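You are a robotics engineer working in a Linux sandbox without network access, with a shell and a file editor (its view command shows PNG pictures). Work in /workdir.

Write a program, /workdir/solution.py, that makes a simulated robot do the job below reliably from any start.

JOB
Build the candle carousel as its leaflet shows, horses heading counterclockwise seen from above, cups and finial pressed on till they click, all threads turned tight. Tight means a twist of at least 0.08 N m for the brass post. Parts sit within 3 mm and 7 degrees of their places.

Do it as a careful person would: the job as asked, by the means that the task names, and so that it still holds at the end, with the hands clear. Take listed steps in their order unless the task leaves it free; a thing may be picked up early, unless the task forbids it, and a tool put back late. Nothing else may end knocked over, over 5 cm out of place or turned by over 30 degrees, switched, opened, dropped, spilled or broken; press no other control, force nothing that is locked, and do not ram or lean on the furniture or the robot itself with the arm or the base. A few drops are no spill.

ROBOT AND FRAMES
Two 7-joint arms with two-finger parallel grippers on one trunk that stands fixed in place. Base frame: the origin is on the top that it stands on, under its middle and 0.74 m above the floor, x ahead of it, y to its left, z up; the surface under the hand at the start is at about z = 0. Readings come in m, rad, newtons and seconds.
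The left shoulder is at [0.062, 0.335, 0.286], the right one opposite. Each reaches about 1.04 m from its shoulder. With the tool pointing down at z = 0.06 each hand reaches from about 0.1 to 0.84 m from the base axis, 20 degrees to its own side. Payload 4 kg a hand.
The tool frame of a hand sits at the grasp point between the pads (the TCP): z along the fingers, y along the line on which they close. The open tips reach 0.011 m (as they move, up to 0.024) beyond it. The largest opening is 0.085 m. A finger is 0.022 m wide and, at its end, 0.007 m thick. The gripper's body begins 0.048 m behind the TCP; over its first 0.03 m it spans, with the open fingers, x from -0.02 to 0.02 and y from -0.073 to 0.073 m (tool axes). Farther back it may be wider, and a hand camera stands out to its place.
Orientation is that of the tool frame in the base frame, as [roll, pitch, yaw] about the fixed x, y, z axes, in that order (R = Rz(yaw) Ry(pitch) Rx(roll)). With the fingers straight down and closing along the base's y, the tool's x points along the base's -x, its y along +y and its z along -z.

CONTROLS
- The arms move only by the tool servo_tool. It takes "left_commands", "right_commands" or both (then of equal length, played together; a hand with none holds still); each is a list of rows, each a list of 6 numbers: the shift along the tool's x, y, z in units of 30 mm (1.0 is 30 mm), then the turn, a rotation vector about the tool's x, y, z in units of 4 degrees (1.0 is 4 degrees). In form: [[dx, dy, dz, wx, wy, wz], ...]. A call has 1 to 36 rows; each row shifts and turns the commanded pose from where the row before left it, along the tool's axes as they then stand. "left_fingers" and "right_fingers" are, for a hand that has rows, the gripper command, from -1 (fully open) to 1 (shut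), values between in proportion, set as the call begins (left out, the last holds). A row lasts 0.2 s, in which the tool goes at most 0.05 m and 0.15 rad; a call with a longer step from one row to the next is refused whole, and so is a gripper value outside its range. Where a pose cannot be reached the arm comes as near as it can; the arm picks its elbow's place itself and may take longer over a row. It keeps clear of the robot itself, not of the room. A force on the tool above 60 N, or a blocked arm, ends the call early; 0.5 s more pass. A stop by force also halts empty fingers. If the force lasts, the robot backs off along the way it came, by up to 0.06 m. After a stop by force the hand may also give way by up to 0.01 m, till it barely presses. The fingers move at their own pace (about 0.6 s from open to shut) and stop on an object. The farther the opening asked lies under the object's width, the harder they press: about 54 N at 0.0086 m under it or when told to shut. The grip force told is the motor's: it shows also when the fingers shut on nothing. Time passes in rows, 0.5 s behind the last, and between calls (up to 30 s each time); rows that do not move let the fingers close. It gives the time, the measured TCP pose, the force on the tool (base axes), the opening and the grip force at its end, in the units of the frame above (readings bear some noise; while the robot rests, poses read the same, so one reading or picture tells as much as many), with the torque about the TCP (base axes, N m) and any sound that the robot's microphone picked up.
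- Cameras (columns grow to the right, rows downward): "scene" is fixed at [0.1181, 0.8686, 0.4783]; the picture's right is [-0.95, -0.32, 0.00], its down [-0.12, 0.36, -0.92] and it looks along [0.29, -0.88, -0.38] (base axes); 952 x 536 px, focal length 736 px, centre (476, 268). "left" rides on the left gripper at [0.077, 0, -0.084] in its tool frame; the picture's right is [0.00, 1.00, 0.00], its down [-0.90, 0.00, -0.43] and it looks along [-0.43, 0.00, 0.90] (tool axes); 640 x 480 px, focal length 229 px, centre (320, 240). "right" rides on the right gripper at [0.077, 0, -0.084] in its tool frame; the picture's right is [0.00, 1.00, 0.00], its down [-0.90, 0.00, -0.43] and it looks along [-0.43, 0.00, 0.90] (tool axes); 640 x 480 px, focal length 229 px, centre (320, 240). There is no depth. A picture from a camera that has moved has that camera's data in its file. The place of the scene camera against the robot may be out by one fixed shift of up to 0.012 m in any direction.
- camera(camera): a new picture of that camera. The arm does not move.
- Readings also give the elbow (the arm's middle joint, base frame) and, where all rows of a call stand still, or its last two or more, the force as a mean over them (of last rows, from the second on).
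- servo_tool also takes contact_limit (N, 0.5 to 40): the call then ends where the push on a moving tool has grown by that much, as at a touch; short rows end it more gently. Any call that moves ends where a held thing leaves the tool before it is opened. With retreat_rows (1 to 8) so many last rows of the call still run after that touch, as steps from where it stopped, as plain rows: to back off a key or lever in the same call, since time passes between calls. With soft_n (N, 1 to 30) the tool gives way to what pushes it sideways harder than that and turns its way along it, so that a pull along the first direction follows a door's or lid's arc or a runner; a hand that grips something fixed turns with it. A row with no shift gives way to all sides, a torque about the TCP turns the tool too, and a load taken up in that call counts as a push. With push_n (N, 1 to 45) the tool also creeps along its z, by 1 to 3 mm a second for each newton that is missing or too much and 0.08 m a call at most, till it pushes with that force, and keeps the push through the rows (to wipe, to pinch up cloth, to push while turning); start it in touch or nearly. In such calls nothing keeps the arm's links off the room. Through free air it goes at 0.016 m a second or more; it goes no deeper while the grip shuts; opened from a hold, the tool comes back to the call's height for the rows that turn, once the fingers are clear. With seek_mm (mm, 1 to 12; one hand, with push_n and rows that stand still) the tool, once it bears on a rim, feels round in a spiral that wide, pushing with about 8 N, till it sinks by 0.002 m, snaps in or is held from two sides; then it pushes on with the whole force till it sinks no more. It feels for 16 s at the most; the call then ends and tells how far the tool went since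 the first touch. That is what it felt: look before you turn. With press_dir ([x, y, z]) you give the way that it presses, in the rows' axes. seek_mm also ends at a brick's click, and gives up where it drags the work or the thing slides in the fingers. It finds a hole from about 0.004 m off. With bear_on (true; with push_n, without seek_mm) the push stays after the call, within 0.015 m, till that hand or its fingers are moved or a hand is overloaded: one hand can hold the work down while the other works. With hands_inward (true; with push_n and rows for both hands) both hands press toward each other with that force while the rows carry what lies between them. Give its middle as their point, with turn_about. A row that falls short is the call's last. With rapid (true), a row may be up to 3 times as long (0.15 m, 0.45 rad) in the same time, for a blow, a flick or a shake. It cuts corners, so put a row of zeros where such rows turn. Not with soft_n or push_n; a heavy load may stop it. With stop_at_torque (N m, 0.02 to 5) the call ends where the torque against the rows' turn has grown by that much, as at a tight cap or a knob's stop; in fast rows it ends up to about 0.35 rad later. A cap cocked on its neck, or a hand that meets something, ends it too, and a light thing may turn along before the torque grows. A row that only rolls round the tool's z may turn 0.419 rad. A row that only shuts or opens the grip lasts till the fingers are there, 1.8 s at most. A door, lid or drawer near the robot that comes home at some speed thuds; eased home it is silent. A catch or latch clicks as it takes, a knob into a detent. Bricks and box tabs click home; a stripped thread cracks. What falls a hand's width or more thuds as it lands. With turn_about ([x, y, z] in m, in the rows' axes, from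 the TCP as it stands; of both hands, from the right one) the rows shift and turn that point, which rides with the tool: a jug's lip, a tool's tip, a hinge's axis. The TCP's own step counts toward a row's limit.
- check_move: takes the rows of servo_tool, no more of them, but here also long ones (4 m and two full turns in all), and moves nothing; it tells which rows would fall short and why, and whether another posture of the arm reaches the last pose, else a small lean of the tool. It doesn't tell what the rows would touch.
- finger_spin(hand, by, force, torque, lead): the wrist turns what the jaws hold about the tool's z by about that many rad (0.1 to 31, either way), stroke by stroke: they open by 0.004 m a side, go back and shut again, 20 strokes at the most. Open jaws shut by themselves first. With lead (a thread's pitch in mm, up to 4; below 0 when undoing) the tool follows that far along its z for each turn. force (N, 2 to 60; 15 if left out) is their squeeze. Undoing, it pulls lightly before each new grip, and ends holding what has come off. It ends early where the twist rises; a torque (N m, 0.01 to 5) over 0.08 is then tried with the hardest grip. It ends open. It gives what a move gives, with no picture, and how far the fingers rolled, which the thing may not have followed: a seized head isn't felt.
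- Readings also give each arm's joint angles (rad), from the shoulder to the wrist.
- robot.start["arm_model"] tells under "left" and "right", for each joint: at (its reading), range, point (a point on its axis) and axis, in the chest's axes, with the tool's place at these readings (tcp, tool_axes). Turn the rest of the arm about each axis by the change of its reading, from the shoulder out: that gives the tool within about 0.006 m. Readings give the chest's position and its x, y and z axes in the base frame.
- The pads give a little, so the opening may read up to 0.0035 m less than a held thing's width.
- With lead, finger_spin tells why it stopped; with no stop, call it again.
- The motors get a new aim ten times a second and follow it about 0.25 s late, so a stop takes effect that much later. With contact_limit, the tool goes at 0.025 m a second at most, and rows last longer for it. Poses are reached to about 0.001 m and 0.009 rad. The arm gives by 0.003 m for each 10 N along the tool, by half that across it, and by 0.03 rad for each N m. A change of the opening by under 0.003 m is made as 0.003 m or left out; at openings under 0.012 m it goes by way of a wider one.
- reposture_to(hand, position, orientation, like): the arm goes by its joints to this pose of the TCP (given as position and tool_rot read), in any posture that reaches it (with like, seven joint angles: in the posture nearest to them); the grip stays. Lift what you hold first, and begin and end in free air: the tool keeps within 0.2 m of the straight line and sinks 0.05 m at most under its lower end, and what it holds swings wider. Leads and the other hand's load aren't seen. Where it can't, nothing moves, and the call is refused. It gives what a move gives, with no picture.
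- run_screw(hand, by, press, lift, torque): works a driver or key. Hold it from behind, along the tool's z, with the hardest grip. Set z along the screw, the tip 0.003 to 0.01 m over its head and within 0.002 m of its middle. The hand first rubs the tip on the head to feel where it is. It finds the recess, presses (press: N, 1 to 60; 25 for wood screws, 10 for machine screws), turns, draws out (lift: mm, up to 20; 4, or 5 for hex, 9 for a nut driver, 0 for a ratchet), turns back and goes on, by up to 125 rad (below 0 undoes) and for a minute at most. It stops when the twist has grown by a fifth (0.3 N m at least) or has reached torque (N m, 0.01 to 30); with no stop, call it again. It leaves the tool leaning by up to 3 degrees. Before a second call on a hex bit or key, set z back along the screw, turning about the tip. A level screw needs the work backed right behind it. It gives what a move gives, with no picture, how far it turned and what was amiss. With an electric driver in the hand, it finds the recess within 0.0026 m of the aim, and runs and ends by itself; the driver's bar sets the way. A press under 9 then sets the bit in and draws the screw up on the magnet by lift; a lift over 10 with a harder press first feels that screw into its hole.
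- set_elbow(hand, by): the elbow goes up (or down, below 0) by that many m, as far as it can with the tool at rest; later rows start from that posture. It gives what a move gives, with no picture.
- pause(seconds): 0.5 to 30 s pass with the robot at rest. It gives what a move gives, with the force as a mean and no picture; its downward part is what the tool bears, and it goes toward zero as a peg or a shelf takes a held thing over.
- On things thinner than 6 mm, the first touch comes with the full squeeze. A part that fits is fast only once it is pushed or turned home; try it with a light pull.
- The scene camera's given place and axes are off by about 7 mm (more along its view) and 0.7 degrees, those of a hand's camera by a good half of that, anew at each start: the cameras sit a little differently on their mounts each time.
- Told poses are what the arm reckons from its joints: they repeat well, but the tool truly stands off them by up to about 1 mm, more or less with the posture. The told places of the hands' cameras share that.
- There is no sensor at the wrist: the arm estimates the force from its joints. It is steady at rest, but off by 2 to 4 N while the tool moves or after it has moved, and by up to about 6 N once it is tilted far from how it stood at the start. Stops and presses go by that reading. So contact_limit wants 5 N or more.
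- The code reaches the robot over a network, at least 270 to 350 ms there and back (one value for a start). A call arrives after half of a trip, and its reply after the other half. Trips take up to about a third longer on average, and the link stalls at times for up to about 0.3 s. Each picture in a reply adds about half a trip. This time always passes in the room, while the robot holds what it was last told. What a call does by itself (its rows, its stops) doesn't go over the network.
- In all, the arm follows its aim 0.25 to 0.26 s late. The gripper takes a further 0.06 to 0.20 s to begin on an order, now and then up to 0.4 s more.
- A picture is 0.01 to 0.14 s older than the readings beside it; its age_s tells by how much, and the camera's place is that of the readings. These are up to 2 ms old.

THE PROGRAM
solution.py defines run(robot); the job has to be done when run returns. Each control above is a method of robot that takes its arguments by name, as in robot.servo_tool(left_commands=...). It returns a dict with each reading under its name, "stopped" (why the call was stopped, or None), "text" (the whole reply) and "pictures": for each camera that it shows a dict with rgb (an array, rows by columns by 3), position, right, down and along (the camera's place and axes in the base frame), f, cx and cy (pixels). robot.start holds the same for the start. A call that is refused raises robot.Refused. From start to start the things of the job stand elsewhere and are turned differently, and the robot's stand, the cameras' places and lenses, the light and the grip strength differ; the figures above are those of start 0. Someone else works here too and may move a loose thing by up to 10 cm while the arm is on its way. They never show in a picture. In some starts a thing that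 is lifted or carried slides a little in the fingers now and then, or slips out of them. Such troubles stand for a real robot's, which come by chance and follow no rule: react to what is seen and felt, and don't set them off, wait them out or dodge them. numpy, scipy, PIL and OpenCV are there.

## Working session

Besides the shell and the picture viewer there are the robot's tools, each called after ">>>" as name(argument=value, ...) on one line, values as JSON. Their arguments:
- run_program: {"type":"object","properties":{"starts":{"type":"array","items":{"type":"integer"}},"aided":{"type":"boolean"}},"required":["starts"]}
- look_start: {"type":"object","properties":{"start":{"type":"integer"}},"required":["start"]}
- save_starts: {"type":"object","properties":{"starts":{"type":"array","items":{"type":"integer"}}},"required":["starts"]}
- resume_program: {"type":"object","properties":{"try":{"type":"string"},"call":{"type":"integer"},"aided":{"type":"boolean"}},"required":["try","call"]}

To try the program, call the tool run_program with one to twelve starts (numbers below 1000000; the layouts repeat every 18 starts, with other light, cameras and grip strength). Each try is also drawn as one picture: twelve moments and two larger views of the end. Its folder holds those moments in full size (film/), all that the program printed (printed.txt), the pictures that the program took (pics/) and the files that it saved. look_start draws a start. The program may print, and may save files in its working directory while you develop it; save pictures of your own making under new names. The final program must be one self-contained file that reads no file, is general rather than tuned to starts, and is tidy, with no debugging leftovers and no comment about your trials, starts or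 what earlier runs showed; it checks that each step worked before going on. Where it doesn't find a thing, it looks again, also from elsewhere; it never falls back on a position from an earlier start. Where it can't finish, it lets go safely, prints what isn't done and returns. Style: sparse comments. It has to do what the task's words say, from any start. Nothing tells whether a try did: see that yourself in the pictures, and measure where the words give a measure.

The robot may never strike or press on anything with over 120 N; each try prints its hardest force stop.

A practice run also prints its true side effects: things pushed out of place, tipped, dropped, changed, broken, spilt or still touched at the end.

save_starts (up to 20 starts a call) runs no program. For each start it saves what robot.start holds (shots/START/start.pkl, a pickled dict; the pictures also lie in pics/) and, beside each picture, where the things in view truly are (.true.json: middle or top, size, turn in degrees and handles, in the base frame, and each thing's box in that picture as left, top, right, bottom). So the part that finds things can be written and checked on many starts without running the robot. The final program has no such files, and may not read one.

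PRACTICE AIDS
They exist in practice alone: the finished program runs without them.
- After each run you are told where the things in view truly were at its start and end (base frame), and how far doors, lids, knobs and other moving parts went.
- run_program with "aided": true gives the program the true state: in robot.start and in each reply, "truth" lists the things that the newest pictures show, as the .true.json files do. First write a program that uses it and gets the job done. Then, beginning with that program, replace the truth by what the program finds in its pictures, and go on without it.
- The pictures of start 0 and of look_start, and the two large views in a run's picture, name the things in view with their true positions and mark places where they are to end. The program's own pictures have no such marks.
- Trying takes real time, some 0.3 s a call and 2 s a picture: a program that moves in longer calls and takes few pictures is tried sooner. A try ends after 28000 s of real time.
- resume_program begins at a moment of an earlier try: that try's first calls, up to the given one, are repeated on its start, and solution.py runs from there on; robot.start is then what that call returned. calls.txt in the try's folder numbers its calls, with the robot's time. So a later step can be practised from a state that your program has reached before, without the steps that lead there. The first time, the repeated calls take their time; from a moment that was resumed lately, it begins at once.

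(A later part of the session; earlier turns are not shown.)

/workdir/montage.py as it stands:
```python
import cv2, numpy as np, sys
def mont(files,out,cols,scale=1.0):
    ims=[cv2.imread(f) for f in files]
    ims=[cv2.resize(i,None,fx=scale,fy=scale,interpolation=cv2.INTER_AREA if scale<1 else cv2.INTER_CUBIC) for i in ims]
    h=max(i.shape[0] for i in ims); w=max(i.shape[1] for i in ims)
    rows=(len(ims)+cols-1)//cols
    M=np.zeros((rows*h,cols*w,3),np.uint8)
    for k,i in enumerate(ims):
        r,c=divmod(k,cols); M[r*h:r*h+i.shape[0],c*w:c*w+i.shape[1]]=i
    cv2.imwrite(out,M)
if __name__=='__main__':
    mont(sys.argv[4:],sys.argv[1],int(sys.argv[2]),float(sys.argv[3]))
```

View /workdir/v/a.png

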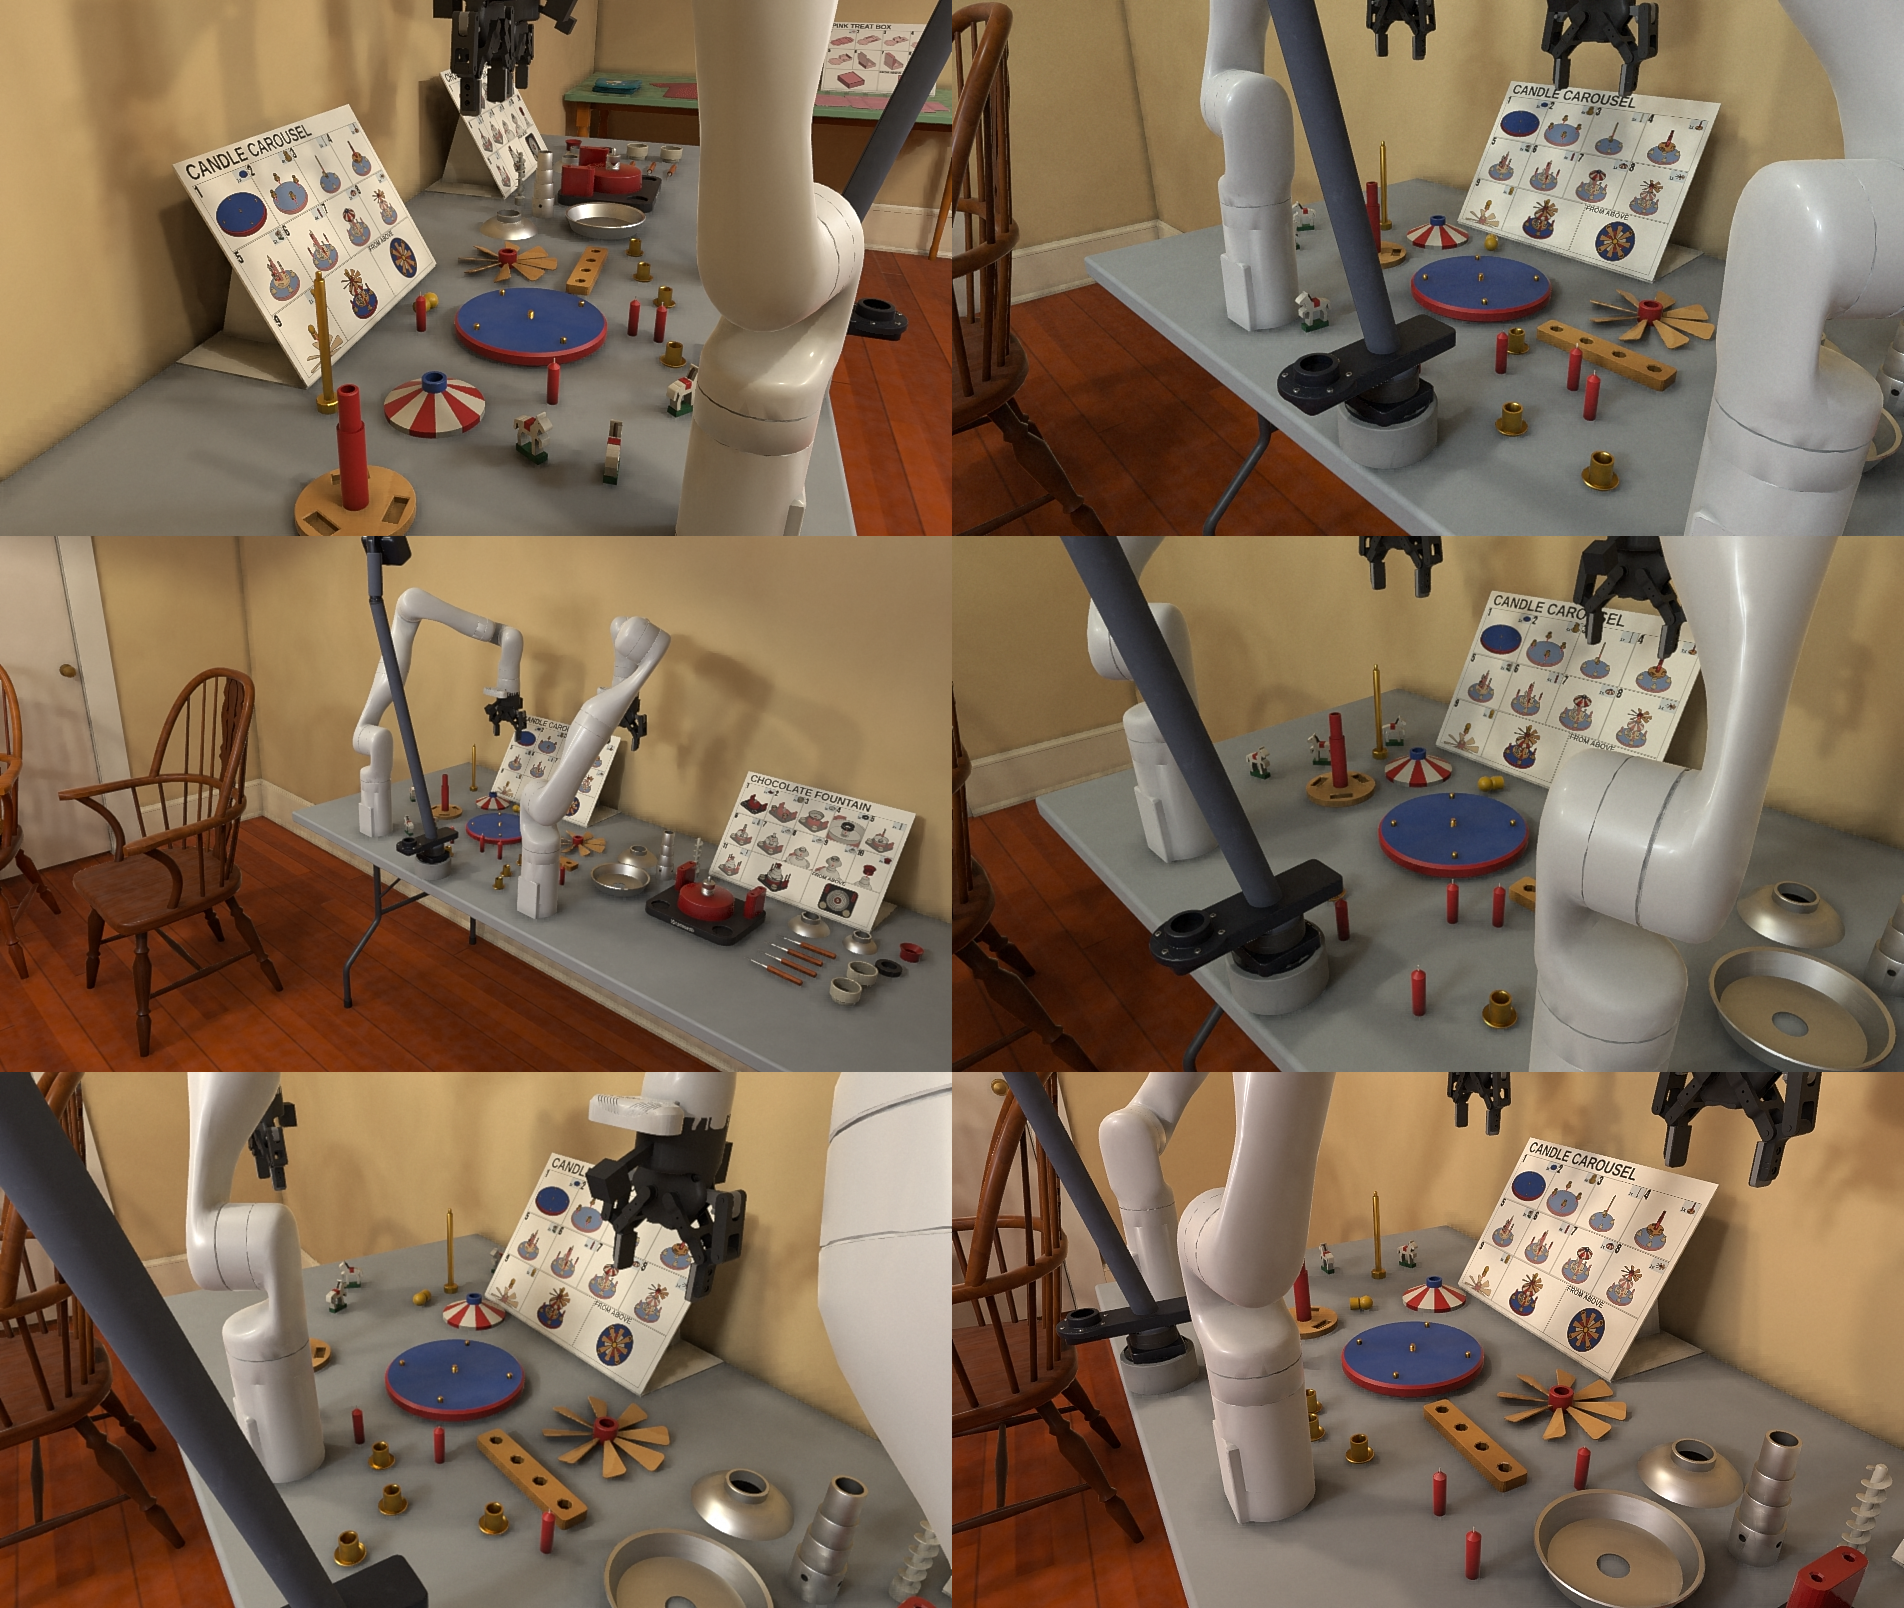

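```bash
cd /workdir; python3 montage.py v/a.png 3 0.66 shots/{6,7,8,9,10,11,12,13,14,15,16,17}/pics/000_scene.png
python3 - <<'E'
import json,glob,pickle,numpy as np
import cv2
M=np.full((6*330,3*620,3),255,np.uint8)
col={'carousel base':(200,80,30),'carousel turntable':(40,120,200),'carousel horse':(0,130,0),'striped canopy':(120,120,255),'wooden fan':(100,180,230),'short red candle':(0,0,255),'brass post':(0,140,160),'yellow finial':(0,220,220),'candle cup':(0,100,120)}
for s in range(18):
    seen={}
    for c in ['scene','left','right']:
        for t in json.load(open(f'shots/{s}/pics/000_{c}.true.json'))['things']:
            seen[(t['name'],tuple(t['centre']))]=t
    d=pickle.load(open(f'shots/{s}/start.pkl','rb'))
    r,c=divmod(s,3)
    def P(x,y): return (int(c*620+340-y*450),int(r*330+300-x*450))
    cv2.rectangle(M,(c*620,r*330),(c*620+619,r*330+329),(0,0,0))
    cv2.putText(M,str(s),(c*620+5,r*330+20),0,0.6,(0,0,0))
    for p in [(0.06,0.33),(0.06,-0.33),(0,0)]: cv2.circle(M,P(*p),21,(150,150,150),-1)
    for t in seen.values():
        x,y,z=t['centre']
        if t['name'] in col:
            cv2.circle(M,P(x,y),int(t['size'][0]/2*450),col[t['name']],-1)
        else:
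            a=np.radians(t['yaw']); u=np.array([np.cos(a),np.sin(a)])*t['size'][0]/2; v=np.array([-np.sin(a),np.cos(a)])*t['size'][1]/2
            cv2.polylines(M,[np.array([P(*(np.array([x,y])+i*u+j*v)) for i,j in[(1,1),(1,-1),(-1,-1),(-1,1)]])],True,(0,0,0))
            print(s,t)
    b=[t for t in seen.values() if t['name']=='carousel base'][0]
    print(s,b['centre'],b['yaw'],d['left_position'],d['left_tool_rot'],d['right_position'],d['right_tool_rot'],d['pictures']['left']['f'],d['pictures']['right']['f'],d['pictures']['scene']['position'],d['chest position'])
cv2.imwrite('v/b.png',M)
E
```

```text
0 [0.333, -0.03, 0.016] -90.0 [0.3656, 0.0888, 0.3401] [3.142, 0.0, 3.141] [0.4452, -0.3121, 0.2936] [3.142, 0.0, -3.142] 228.6 228.6 [0.1181 0.8686 0.4783] [0.0001, -0.0001, 0.2858]
1 {'name': 'candle block', 'centre': [0.296, -0.065, 0.008], 'size': [0.18, 0.038, 0.016], 'yaw': -90.0, 'tilt': 0, 'foot_top_z': [0.0, 0.016], 'box': [195, 115, 315, 143]}
1 [0.333, 0.17, 0.016] -90.0 [0.4179, 0.4419, 0.3329] [-3.141, 0.0, -3.14] [0.3743, 0.0349, 0.3185] [-3.141, 0.0, -3.14] 228.6 228.6 [-0.3569 -0.4151  0.4253] [-0.0001, 0.0001, 0.2858]
2 [0.333, 0.07, 0.016] -90.0 [0.5007, 0.2098, 0.2466] [-3.141, -0.002, 3.141] [0.4887, -0.2376, 0.3225] [3.14, 0.0, -3.141] 228.6 228.6 [-1.1718 -1.3815  0.9076] [-0.0, 0.0, 0.2859]
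3 [0.333, 0.07, 0.016] -90.0 [0.3948, 0.2362, 0.3224] [-3.141, 0.002, 3.141] [0.4494, -0.0989, 0.2897] [-3.141, 0.0, -3.142] 228.6 228.6 [-0.2545 -0.4836  0.4936] [0.0, 0.0003, 0.2859]
4 [0.333, 0.37, 0.016] -90.0 [0.2088, 0.7814, 0.2437] [3.142, 0.0, -3.141] [0.373, 0.0501, 0.2877] [-3.142, 0.0, 3.142] 228.6 228.6 [-0.0881 -0.3127  0.5274] [-0.0002, 0.0001, 0.2859]
5 {'name': 'carousel leaflet', 'centre': [0.648, -0.126, 0.133], 'size': [0.42, 0.193, 0.265], 'yaw': -91.0, 'tilt': 0, 'foot_top_z': [0.0, 0.265], 'box': [397, 229, 640, 412]}
5 {'name': 'steel tower', 'centre': [0.443, -0.645, 0.066], 'size': [0.046, 0.046, 0.132], 'yaw': -90.0, 'tilt': 0, 'foot_top_z': [0.0, 0.132], 'box': [216, 164, 265, 204]}
5 [0.335, -0.142, 0.016] -89.0 [0.5432, 0.0176, 0.3096] [3.141, 0.0, -3.141] [0.4493, -0.5174, 0.3518] [3.141, 0.004, 3.142] 228.6 228.6 [-0.0734 -0.9276  0.4811] [0.0001, 0.0001, 0.2858]
6 {'name': 'large tier', 'centre': [0.483, -0.233, 0.017], 'size': [0.114, 0.114, 0.034], 'yaw': -90.0, 'tilt': 0, 'foot_top_z': [0.0, 0.034], 'box': [169, 100, 258, 193]}
6 [0.333, 0.17, 0.016] -90.0 [0.4116, 0.2056, 0.2999] [3.14, 0.0, 3.14] [0.5356, -0.0949, 0.2432] [-3.141, 0.001, -3.141] 228.6 228.6 [-0.4982  0.7827  0.3906] [0.0001, -0.0, 0.2859]
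7 [0.333, 0.07, 0.016] -90.0 [0.4924, 0.2293, 0.2569] [3.142, 0.0, 3.141] [0.4837, -0.248, 0.2933] [3.141, 0.0, 3.142] 228.6 228.6 [0.1081 0.9313 0.4869] [0.0, -0.0, 0.2859]
8 [0.333, 0.07, 0.016] -90.0 [0.4025, 0.2219, 0.284] [-3.139, 0.0, 3.14] [0.4378, -0.1401, 0.2742] [3.142, -0.002, -3.142] 228.6 228.6 [0.1696 0.9387 0.3495] [-0.0001, -0.0002, 0.2859]
9 [0.333, -0.03, 0.016] -90.0 [0.3696, 0.0708, 0.3524] [3.142, 0.0, 3.141] [0.4639, -0.2827, 0.2992] [3.141, 0.002, 3.142] 228.6 228.6 [-1.44   -2.1561  0.804 ] [0.0, 0.0002, 0.2858]
10 [0.321, 0.066, 0.016] -90.0 [0.4561, 0.2959, 0.2427] [-3.141, 0.0, -3.141] [0.4476, -0.1065, 0.3081] [-3.142, 0.0, 3.142] 228.6 228.6 [ 0.041  -0.0636  1.0942] [0.0002, -0.0002, 0.2857]
11 {'name': 'carousel leaflet', 'centre': [0.642, 0.0, 0.133], 'size': [0.42, 0.193, 0.265], 'yaw': -90.0, 'tilt': 0, 'foot_top_z': [0.0, 0.265], 'box': [297, 245, 632, 462]}
11 [0.357, -0.033, 0.016] 91.0 [0.4785, 0.2573, 0.2641] [-3.141, 0.0, 3.141] [0.423, -0.1781, 0.3121] [3.14, 0.0, -3.142] 228.6 228.6 [-0.5807  1.7322  1.0255] [0.0001, -0.0001, 0.2858]
12 [0.333, 0.27, 0.016] -90.0 [0.43, 0.4892, 0.3404] [3.142, 0.0, -3.141] [0.3725, 0.0517, 0.2476] [-3.142, 0.0, -3.141] 228.6 228.6 [-0.0839 -0.4197  0.4861] [-0.0002, -0.0, 0.2856]
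13 {'name': 'candle block', 'centre': [0.296, -0.165, 0.008], 'size': [0.18, 0.038, 0.016], 'yaw': -90.0, 'tilt': 0, 'foot_top_z': [0.0, 0.016], 'box': [229, 66, 356, 99]}
13 [0.333, 0.07, 0.016] -90.0 [0.4612, 0.2865, 0.3457] [3.141, -0.002, 3.141] [0.4415, -0.13, 0.3246] [3.142, 0.0, -3.142] 228.6 228.6 [-0.4562  1.1225  0.6107] [-0.0001, 0.0, 0.286]
14 [0.333, -0.03, 0.016] -90.0 [0.4314, 0.1584, 0.2619] [3.142, 0.0, 3.14] [0.4346, -0.1504, 0.3267] [3.142, 0.0, 3.142] 228.6 228.6 [-0.0819 -0.1478  1.079 ] [0.0, 0.0, 0.286]
15 {'name': 'candle block', 'centre': [0.296, -0.265, 0.008], 'size': [0.18, 0.038, 0.016], 'yaw': -90.0, 'tilt': 0, 'foot_top_z': [0.0, 0.016], 'box': [182, 60, 319, 95]}
15 [0.364, -0.016, 0.016] -92.0 [0.4822, 0.2507, 0.2546] [3.142, 0.0, 3.14] [0.4287, -0.1662, 0.3046] [3.141, 0.0, 3.141] 228.6 228.6 [ 0.0817 -0.8337  0.4365] [0.0, -0.0001, 0.2858]
16 {'name': 'carousel leaflet', 'centre': [0.649, 0.013, 0.133], 'size': [0.42, 0.193, 0.265], 'yaw': -89.0, 'tilt': 0, 'foot_top_z': [0.0, 0.265], 'box': [369, 216, 640, 448]}
16 [0.333, -0.03, 0.016] -90.0 [0.4469, 0.1084, 0.268] [3.142, 0.0, -3.142] [0.4918, -0.2999, 0.2979] [-3.141, 0.002, 3.141] 228.6 228.6 [-0.1867 -1.139   0.4929] [0.0, -0.0001, 0.2857]
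17 [0.333, 0.17, 0.016] -90.0 [0.3801, 0.5641, 0.3524] [3.141, 0.0, -3.142] [0.376, 0.0025, 0.2979] [-3.142, 0.0, 3.141] 228.6 228.6 [-0.201  -0.4699  0.449 ] [-0.0001, 0.0001, 0.2858]
```

View /workdir/v/a.png

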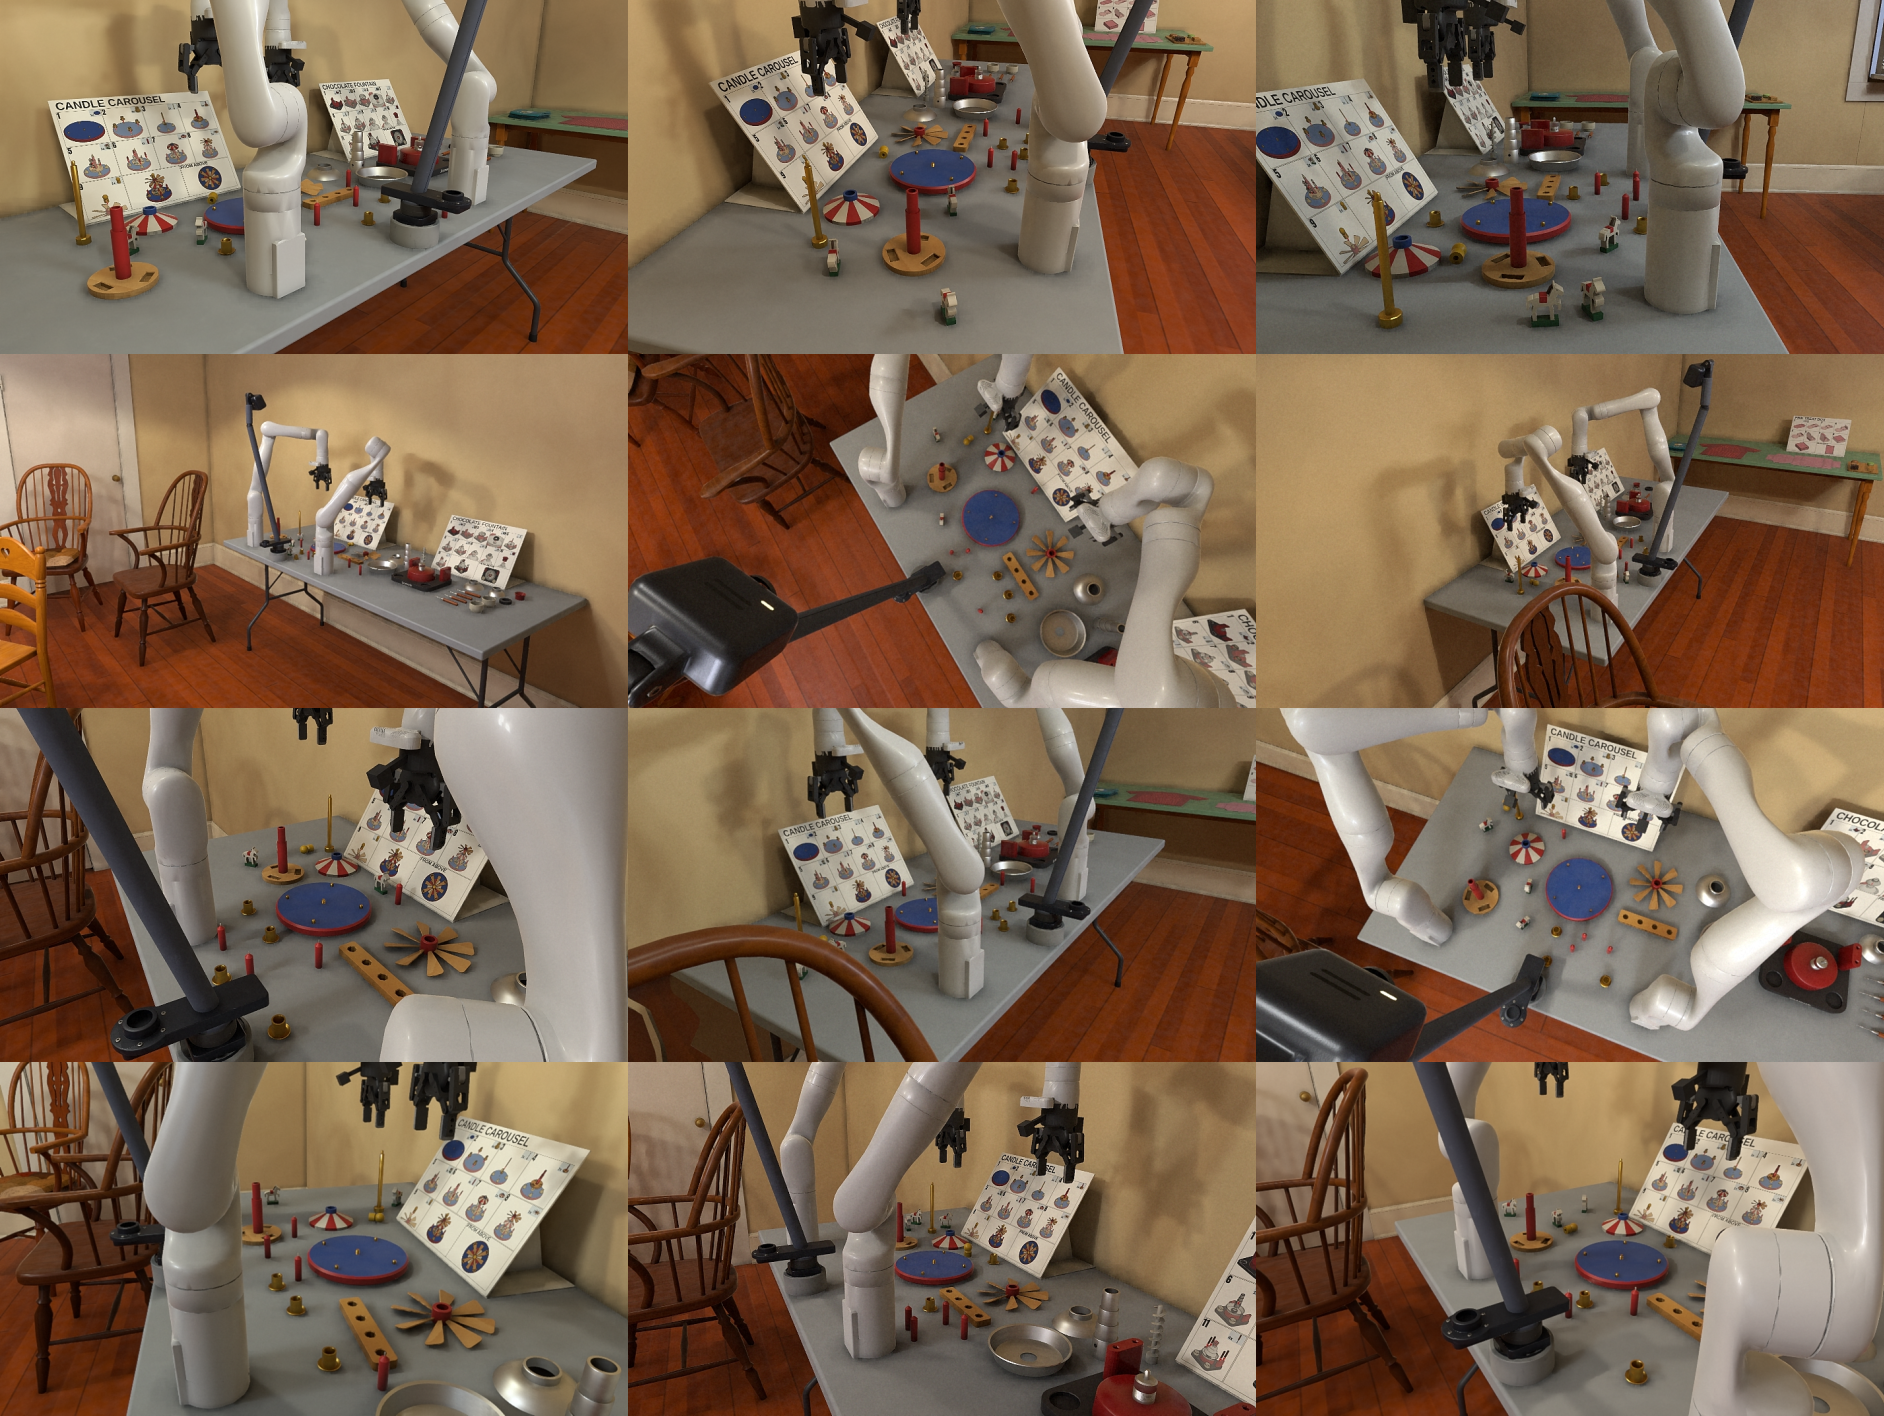

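View /workdir/v/b.png

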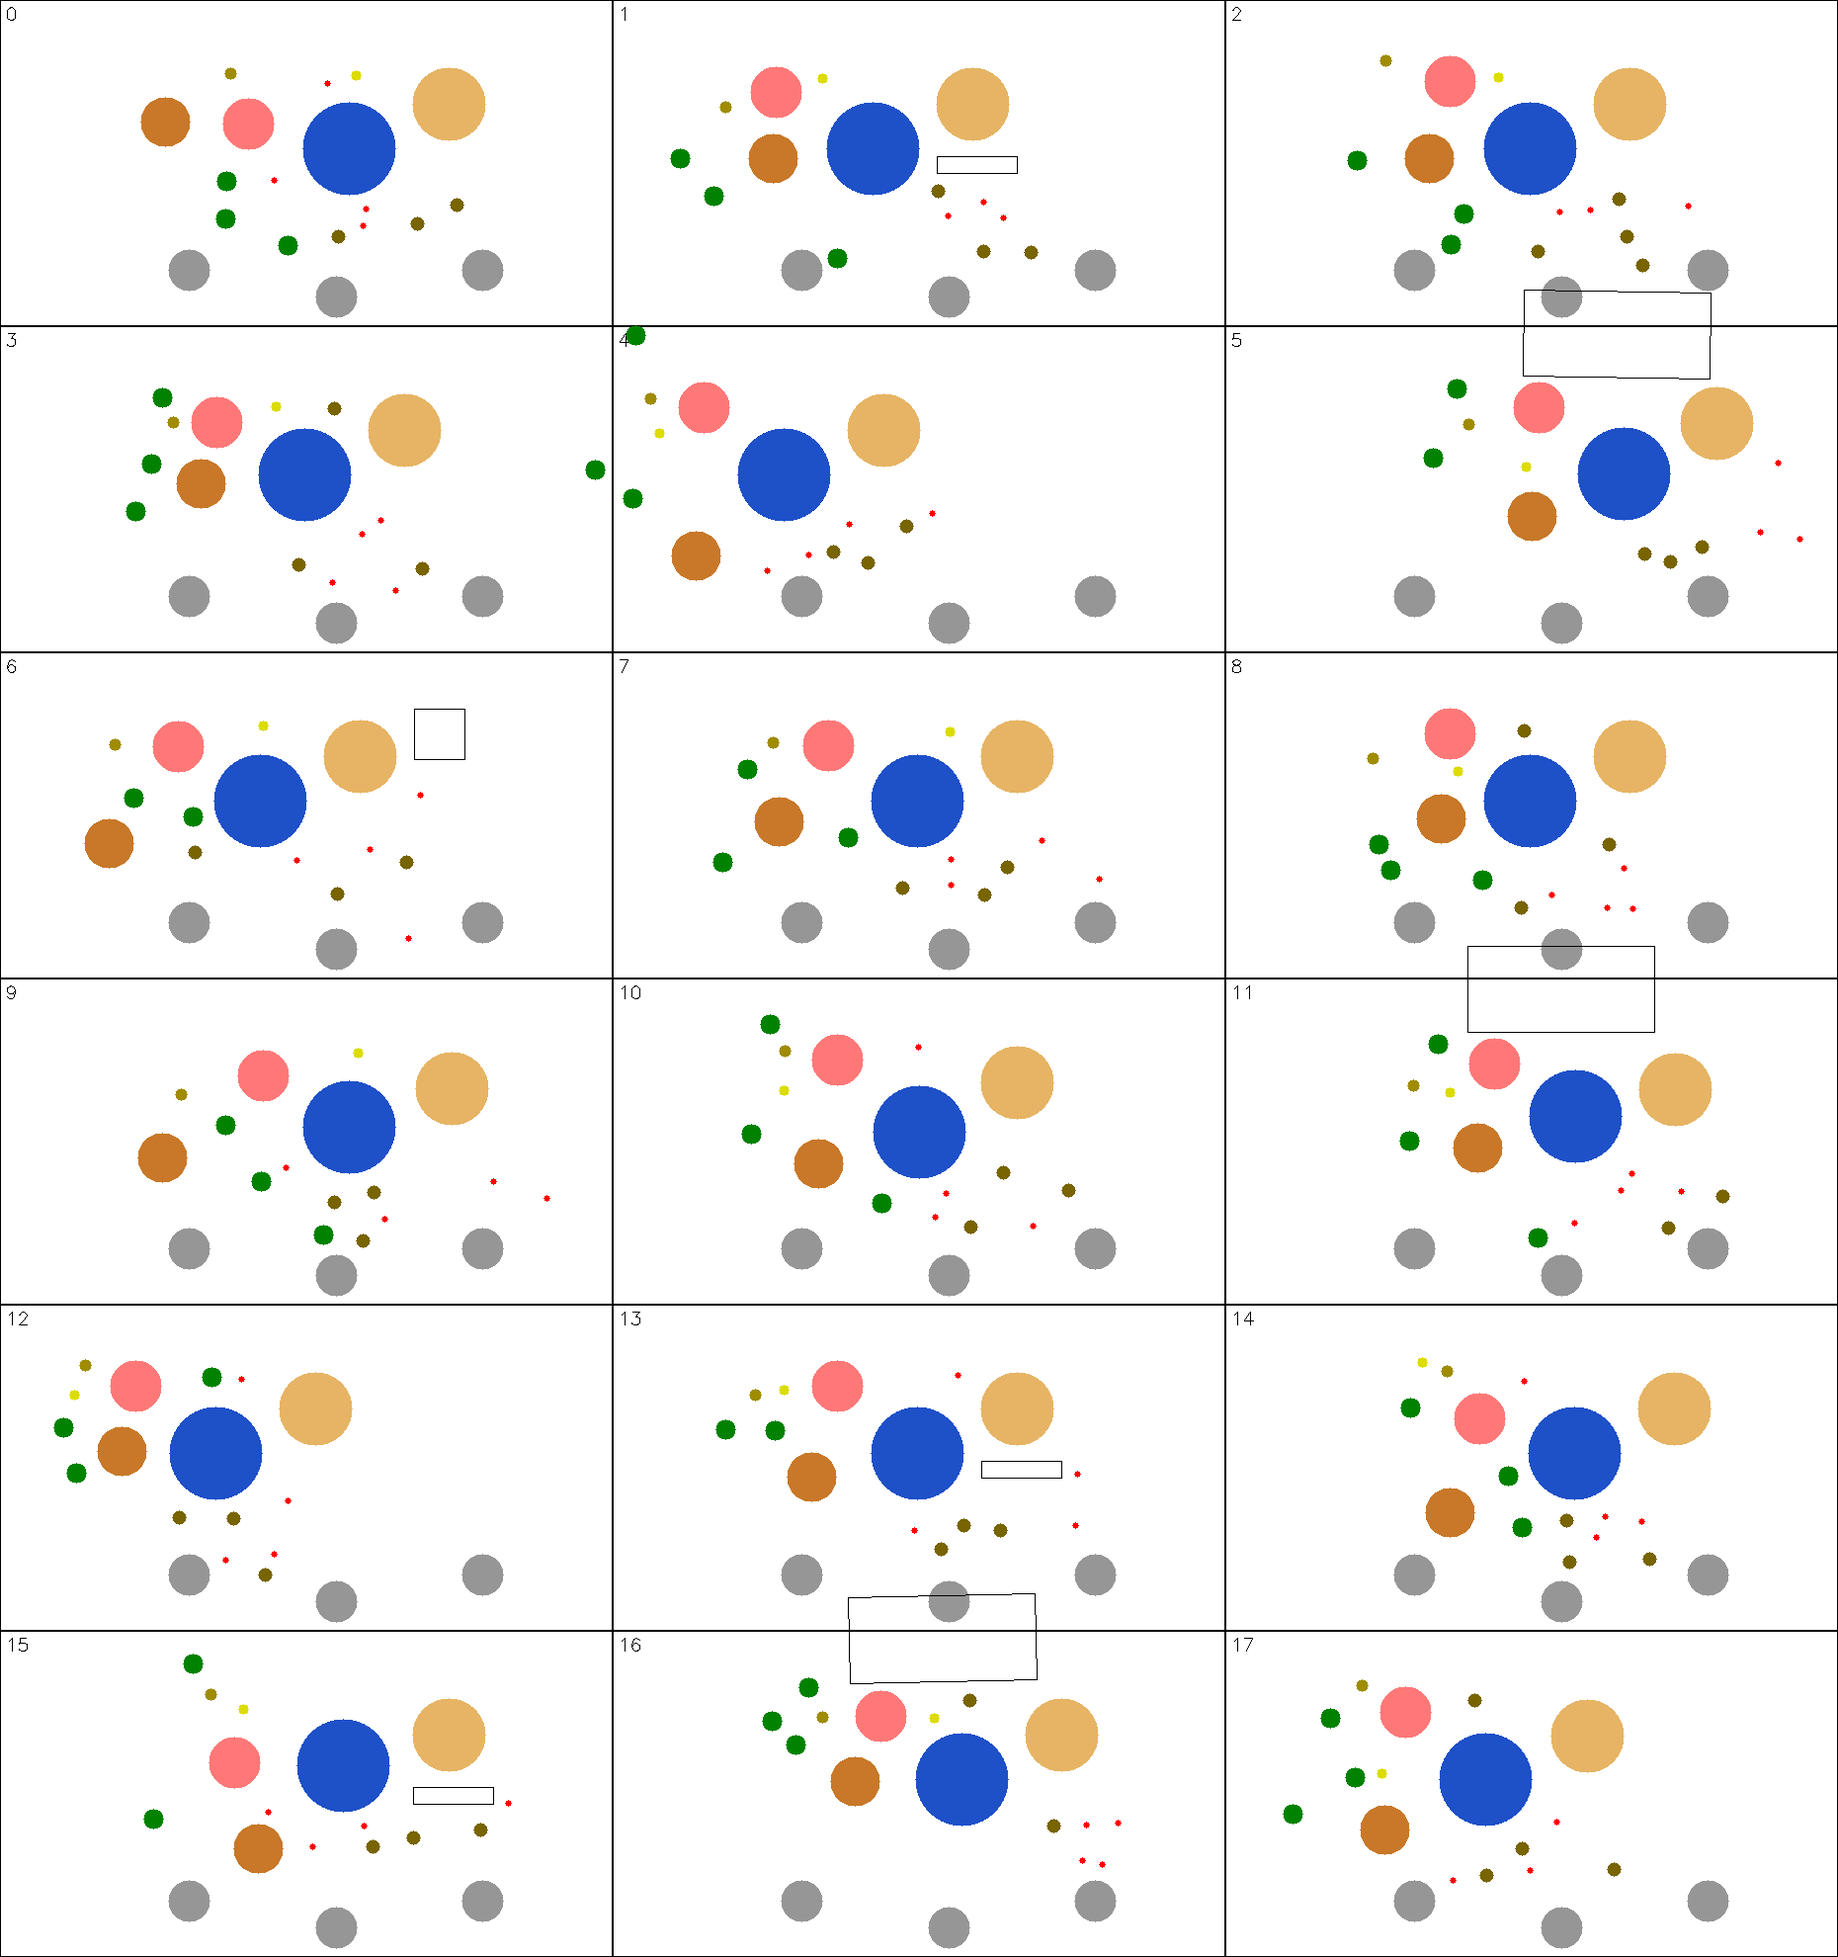

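```bash
cd /workdir; cat > lib0.py <<'E'
import numpy as np, cv2, time, pickle
from scipy.spatial.transform import Rotation as Rot
def rpy(v): return Rot.from_euler('xyz',v).as_matrix()
DOWN=np.diag([-1.,1,-1])
def Rz(a): return Rot.from_euler('z',a).as_matrix()
def Ry(a): return Rot.from_euler('y',a).as_matrix()
def Rx(a): return Rot.from_euler('x',a).as_matrix()
class Bot:
    def __init__(s,robot):
        s.r=robot; s.last=robot.start; s.n=0
    def pose(s,h): return np.array(s.last[h+'_position']), rpy(s.last[h+'_tool_rot'])
    def rows(s,p0,R0,p1,R1,step=0.04,turn=0.13):
        rv=Rot.from_matrix(R0.T@R1).as_rotvec()
        n=int(max(1,np.ceil(np.linalg.norm(p1-p0)/step),np.ceil(np.linalg.norm(rv)/turn)))
        out=[];R=R0
        for i in range(n):
            out.append(list(R.T@(p1-p0)/n/0.03)+list(rv/n/np.radians(4)))
            R=R@Rot.from_rotvec(rv/n).as_matrix()
        return out
    def go(s,h,p,R=None,step=0.04,**kw):
        p0,R0=s.pose(h)
        if R is None: R=R0
        rows=s.rows(p0,R0,np.array(p,float),R,step)
        for i in range(0,len(rows),36):
            t=time.time()
            s.last=s.r.servo_tool(**{h+'_commands':[[float(x) for x in r] for r in rows[i:i+36]]},**kw)
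        q,Q=s.pose(h)
        print('go',h,np.round(p,4),'err',np.round((q-p)*1000,1),round(np.degrees(Rot.from_matrix(Q.T@R).magnitude()),2),'stop',s.last['stopped'],'pics',list(s.last.get('pictures',{})),'t',s.last['time'],'real',round(time.time()-t,2))
        return s.last
    def pic(s,c):
        t=time.time()
        r=s.r.camera(camera=c)
        print('cam',c,round(time.time()-t,2),list(r.keys()))
        return r['pictures'][c]
E
cat lib0.py > solution.py; cat >> solution.py <<'E'
def run(robot):
    b=Bot(robot)
    print([a for a in dir(robot) if not a.startswith('_')])
    print(robot.start.get('truth'))
    r=b.go('right',[0.35,-0.45,0.35])
    print(r['text'])
    print({k:v for k,v in r.items() if k not in('text','pictures')})
    b.pic('right')
    # leaflet: camera above, upside-down hand so the fingers do not hide it
    R=Ry(-np.radians(10))@DOWN
    for y in (0.09,0.0,-0.09):
        for (x,z) in ((0.53,0.22),(0.47,0.13)):
            b.go('left',[x,y,z],Ry(-np.radians(45))@DOWN)
            b.pic('left')
E
```

```text
(no output)
```

>>> run_program(starts=[0], aided=true)

```text
start 0: the program ran to its end; ended at 17 s after 14 calls; force stops 0; side effects: none; picture: runs/002_start0/film.png
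truly, at the start (base frame, m): carousel base middle [0.333, -0.03, 0.016], turned -90.0 degrees; carousel turntable middle [0.392, 0.383, 0.067], turned -85.0 degrees; carousel horse middle [0.115, 0.107, 0.029], turned -131.0 degrees; carousel horse middle [0.259, 0.245, 0.029], turned 148.0 degrees; carousel horse middle [0.174, 0.248, 0.029], turned -86.0 degrees; striped canopy middle [0.387, 0.197, 0.021], turned 53.0 degrees; wooden fan middle [0.433, -0.255, 0.013], turned -80.0 degrees; short red candle middle [0.262, 0.138, 0.027], turned 148.0 degrees; short red candle middle [0.478, 0.018, 0.027], turned -32.0 degrees; short red candle middle [0.196, -0.068, 0.027], turned -175.0 degrees; short red candle middle [0.159, -0.06, 0.027], turned 72.0 degrees; brass post middle [0.502, 0.236, 0.086], turned 25.0 degrees; yellow finial middle [0.496, -0.045, 0.012], turned 75.0 degrees; candle cup middle [0.135, -0.005, 0.013], turned 162.0 degrees; candle cup middle [0.164, -0.183, 0.013], turned -58.0 degrees; candle cup middle [0.206, -0.272, 0.013], turned -134.0 degrees
truly, at the end (base frame, m): carousel base middle [0.333, -0.03, 0.016], turned -90.0 degrees; carousel turntable middle [0.392, 0.383, 0.067], turned -85.0 degrees; carousel horse middle [0.115, 0.107, 0.029], turned -131.0 degrees; carousel horse middle [0.259, 0.245, 0.029], turned 148.0 degrees; carousel horse middle [0.174, 0.248, 0.029], turned -86.0 degrees; striped canopy middle [0.387, 0.197, 0.021], turned 53.0 degrees; wooden fan middle [0.433, -0.255, 0.013], turned -80.0 degrees; short red candle middle [0.262, 0.138, 0.027], turned 148.0 degrees; short red candle middle [0.478, 0.018, 0.027], turned -32.0 degrees; short red candle middle [0.196, -0.068, 0.027], turned -175.0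 degrees; short red candle middle [0.159, -0.06, 0.027], turned 72.0 degrees; brass post middle [0.502, 0.236, 0.086], turned 25.0 degrees; yellow finial middle [0.496, -0.045, 0.012], turned 75.0 degrees; candle cup middle [0.135, -0.005, 0.013], turned 162.0 degrees; candle cup middle [0.164, -0.183, 0.013], turned -58.0 degrees; candle cup middle [0.206, -0.272, 0.013], turned -134.0 degrees
021], 'size': [0.116, 0.116, 0.042], 'yaw': 53.0, 'tilt': 0, 'foot_top_z': [0.0, 0.042]}, {'name': 'wooden fan', 'centre': [0.433, -0.255, 0.013], 'size': [0.168, 0.168, 0.026], 'yaw': -80.0, 'tilt': 0, 'foot_top_z': [0.0, 0.026]}, {'name': 'short red candle', 'centre': [0.262, 0.138, 0.027], 'size': [0.014, 0.014, 0.053], 'yaw': 148.0, 'tilt': 0, 'foot_top_z': [0.0, 0.053]}, {'name': 'short red candle', 'centre': [0.478, 0.018, 0.027], 'size': [0.014, 0.014, 0.053], 'yaw': -32.0, 'tilt': 0, 'foot_top_z': [0.0, 0.053]}, {'name': 'short red candle', 'centre': [0.196, -0.068, 0.027], 'size': [0.014, 0.014, 0.053], 'yaw': -175.0, 'tilt': 0, 'foot_top_z': [0.0, 0.053]}, {'name': 'short red candle', 'centre': [0.159, -0.06, 0.027], 'size': [0.014, 0.014, 0.053], 'yaw': 72.0, 'tilt': 0, 'foot_top_z': [0.0, 0.053]}, {'name': 'brass post', 'centre': [0.502, 0.236, 0.086], 'size': [0.029, 0.029, 0.172], 'yaw': 25.0, 'tilt': 0, 'foot_top_z': [0.0, 0.172]}, {'name': 'yellow finial', 'centre': [0.496, -0.045, 0.012], 'size': [0.024, 0.024, 0.04], 'yaw': 75.0, 'tilt': 88, 'foot_top_z': [-0.001, 0.025]}, {'name': 'candle cup', 'centre': [0.135, -0.005, 0.013], 'size': [0.034, 0.034, 0.026], 'yaw': 162.0, 'tilt': 0, 'foot_top_z': [0.0, 0.026]}, {'name': 'candle cup', 'centre': [0.164, -0.183, 0.013], 'size': [0.034, 0.034, 0.026], 'yaw': -58.0, 'tilt': 0, 'foot_top_z': [0.0, 0.026]}, {'name': 'candle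 cup', 'centre': [0.206, -0.272, 0.013], 'size': [0.034, 0.034, 0.026], 'yaw': -134.0, 'tilt': 0, 'foot_top_z': [0.0, 0.026]}]}
cam right 0.55 ['stopped', 'text', 'taken', 'truth', 'pictures']
go left [0.53 0.09 0.22] err [-0.2  0.5  0.3] 0.16 stop None pics [] t 5.2 real 1.13
cam left 0.62 ['stopped', 'text', 'taken', 'truth', 'pictures']
go left [0.47 0.09 0.13] err [-0.5 -0.2 -0.5] 0.34 stop None pics [] t 7.7 real 0.8
cam left 0.51 ['stopped', 'text', 'taken', 'truth', 'pictures']
go left [0.53 0.   0.22] err [1.3 0.6 0.1] 0.34 stop None pics [] t 10.1 real 0.81
cam left 0.54 ['stopped', 'text', 'taken', 'truth', 'pictures']
go left [0.47 0.   0.13] err [ 0.  -0.4  0.5] 0.35 stop None pics [] t 12.3 real 0.69
cam left 0.45 ['stopped', 'text', 'taken', 'truth', 'pictures']
go left [ 0.53 -0.09  0.22] err [ 0.6  1.4 -0.2] 0.53 stop None pics [] t 14.4 real 0.72
cam left 0.47 ['stopped', 'text', 'taken', 'truth', 'pictures']
go left [ 0.47 -0.09  0.13] err [ 0.4 -0.9 -0.3] 0.52 stop None pics [] t 16.4 real 0.6
cam left 0.55 ['stopped', 'text', 'taken', 'truth', 'pictures']
```

```bash
cd /workdir; ls runs/002_start0 runs/002_start0/*/; cut -c1-1500 runs/002_start0/printed.txt | head -40; cat runs/002_start0/calls.txt | cut -c1-300; python3 montage.py v/a.png 2 1.5 $(ls runs/002_start0/pics/*left.png | tail -6)
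```

```text
runs/002_start0:
calls.txt
film
film.png
pics
printed.txt
solution.py

runs/002_start0/film/:
00_0s.png
01_0s.png
02_5s.png
03_5s.png
04_5s.png
05_11s.png
06_11s.png
07_16s.png
08_16s.png
09_16s.png
10_17s.png
11_17s.png

runs/002_start0/pics/:
000_left.json
000_left.png
000_right.json
000_right.png
000_scene.json
000_scene.png
002_right.json
002_right.png
005_left.json
005_left.png
007_left.json
007_left.png
009_left.json
009_left.png
012_left.json
012_left.png
014_left.json
014_left.png
017_left.json
017_left.png
['Refused', 'start']
[{'name': 'carousel base', 'centre': [0.333, -0.03, 0.016], 'size': [0.212, 0.212, 0.032], 'yaw': -90.0, 'tilt': 0, 'foot_top_z': [0.0, 0.032]}, {'name': 'carousel turntable', 'centre': [0.392, 0.383, 0.067], 'size': [0.112, 0.112, 0.134], 'yaw': -85.0, 'tilt': 0, 'foot_top_z': [0.0, 0.134]}, {'name': 'carousel horse', 'centre': [0.115, 0.107, 0.029], 'size': [0.046, 0.014, 0.057], 'yaw': -131.0, 'tilt': 0, 'foot_top_z': [0.0, 0.057]}, {'name': 'carousel horse', 'centre': [0.259, 0.245, 0.029], 'size': [0.046, 0.014, 0.057], 'yaw': 148.0, 'tilt': 0, 'foot_top_z': [0.0, 0.057]}, {'name': 'carousel horse', 'centre': [0.174, 0.248, 0.029], 'size': [0.046, 0.014, 0.057], 'yaw': -86.0, 'tilt': 0, 'foot_top_z': [0.0, 0.057]}, {'name': 'striped canopy', 'centre': [0.387, 0.197, 0.021], 'size': [0.116, 0.116, 0.042], 'yaw': 53.0, 'tilt': 0, 'foot_top_z': [0.0, 0.042]}, {'name': 'wooden fan', 'centre': [0.433, -0.255, 0.013], 'size': [0.168, 0.168, 0.026], 'yaw': -80.0, 'tilt': 0, 'foot_top_z': [0.0, 0.026]}, {'name': 'short red candle', 'centre': [0.262, 0.138, 0.027], 'size': [0.014, 0.014, 0.053], 'yaw': 148.0, 'tilt': 0, 'foot_top_z': [0.0, 0.053]}, {'name': 'short red candle', 'centre': [0.478, 0.018, 0.027], 'size': [0.014, 0.014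, 0.053], 'yaw': -32.0, 'tilt': 0, 'foot_top_z': [0.0, 0.053]}, {'name': 'short red candle', 'centre': [0.196, -0.068, 0.027], 'size': [0.014, 0.014, 0.053], 'yaw': -175.0, 'tilt': 0, 'foot_top_z': [0.0, 0.053]}, {'name': 'short red candle', 'centre': [0
go right [ 0.35 -0.45  0.35] err [-0.9  0.1  0.3] 0.18 stop None pics [] t 1.9 real 0.77
time: 1.9
left_position: [0.3656, 0.0887, 0.34]
left_tool_rot: [3.142, 0.0, 3.141]
left_ft_force: [-0.1, -0.1, 0.0]
left_moment: [0.07, 0.08, -0.01]
left_width: 0.0851
left_grip_force: 0.1
left_joint angles: [0.435, 0.202, -0.288, 1.532, 0.058, 1.414, 2.416]
left_elbow: [0.1381, 0.3, 0.6979]
right_position: [0.3491, -0.4499, 0.3503]
right_tool_rot: [3.14, 0.002, 3.14]
right_ft_force: [0.6, 1.4, -0.5]
right_moment: [-0.01, 0.14, 0.06]
right_width: 0.0851
right_grip_force: 0.0
right_joint angles: [-1.456, 0.714, -1.955, 1.691, 0.66, 1.721, 2.651]
right_elbow: [0.077, -0.601, 0.6081]
right joints allow a turn about the tool's z of: [6.283, -0.698]
chest position: [0.0001, -0.0001, 0.2858]
chest axes: [[1.0, -0.0001, 0.0], [0.0001, 1.0, 0.0], [0.0, 0.0, 1.0]]
{'stopped': None, 'time': 1.9, 'left_position': [0.3656, 0.0887, 0.34], 'left_tool_rot': [3.142, 0.0, 3.141], 'left_ft_force': [-0.1, -0.1, 0.0], 'left_moment': [0.07, 0.08, -0.01], 'left_width': 0.0851, 'left_grip_force': 0.1, 'left_joint angles': [0.435, 0.202, -0.288, 1.532, 0.058, 1.414, 2.416], 'left_elbow': [0.1381, 0.3, 0.6979], 'right_position': [0.3491, -0.4499, 0.3503], 'right_tool_rot': [3.14, 0.002, 3.14], 'right_ft_force': [0.6, 1.4, -0.5], 'right_moment': [-0.01, 0.14, 0.06], 'right_width': 0.0851, 'right_grip_force': 0.0, 'right_joint angles': [-1.456, 0.714, -1.955, 1.691, 0.66, 1.721, 2.651], 'right_elbow': [0.077, -0.601, 0.6081], "right joints allow a turn about the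 tool's z of": [6.283, -0.698], 'chest position': [0.0001, -0.0001, 0.2858], 'chest axes': [[1.0, -0.0001, 0.0], [0.0001, 1.0, 0.0], [0.0, 0.0, 1.0]], 'truth': [{'name': 'carousel base', 'centre': [0.333, -0.03, 0.016], 'size': [0.212, 0.212, 0.032], 'yaw': -90.0, 'tilt': 0, 'foot_top_z': [0.0, 0.032]}, {'name': 'carousel turntable', 'centre': [0.392, 0.383, 0.067], 'size': [0.112, 0.112, 0.134], 'yaw': -85.0, 'tilt': 0, 'foot_top_z': [0.0, 0.134]}, {'name': 'carousel horse', 'centre': [0.115, 0.107, 0.029], 'size': [0.046, 0.014, 0.057], 'yaw': -131.0, 'tilt': 0, 'foot_top_z': [0.0, 0.057]}, {'name': 'carousel horse', 'centre': [0.259, 0.245, 0.029], 'size': [0.046, 0.014, 0.057], 'yaw': 148.0, 'tilt': 0, 'foot_top_z': [0.0, 0.057]}, {'name': 'carousel horse', 'centre': [0.174, 0.248, 0.029], 's
cam right 0.55 ['stopped', 'text', 'taken', 'truth', 'pictures']
go left [0.53 0.09 0.22] err [-0.2  0.5  0.3] 0.16 stop None pics [] t 5.2 real 1.13
cam left 0.62 ['stopped', 'text', 'taken', 'truth', 'pictures']
go left [0.47 0.09 0.13] err [-0.5 -0.2 -0.5] 0.34 stop None pics [] t 7.7 real 0.8
cam left 0.51 ['stopped', 'text', 'taken', 'truth', 'pictures']
go left [0.53 0.   0.22] err [1.3 0.6 0.1] 0.34 stop None pics [] t 10.1 real 0.81
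cam left 0.54 ['stopped', 'text', 'taken', 'truth', 'pictures']
go left [0.47 0.   0.13] err [ 0.  -0.4  0.5] 0.35 stop None pics [] t 12.3 real 0.69
cam left 0.45 ['stopped', 'text', 'taken', 'truth', 'pictures']
go left [ 0.53 -0.09  0.22] err [ 0.6  1.4 -0.2] 0.53 stop None pics [] t 14.4 real 0.72
cam left 0.47 ['stopped', 'text', 'taken', 'truth', 'pictures']
go left [ 0.47 -0.09  0.13] err [ 0.4 -0.9 -0.3] 0.52 stop None pics [] t 16.4 real 0.6
cam left 0.55 ['stopped', 'text', 'taken', 'truth', 'pictures']
1 1.9 s servo_tool
2 2.4 s camera
3 5.2 s servo_tool
4 5.7 s camera
5 7.7 s servo_tool
6 8.1 s camera
7 10.1 s servo_tool
8 10.6 s camera
9 12.3 s servo_tool
10 12.6 s camera
11 14.4 s servo_tool
12 14.8 s camera
13 16.4 s servo_tool
14 16.7 s camera
```

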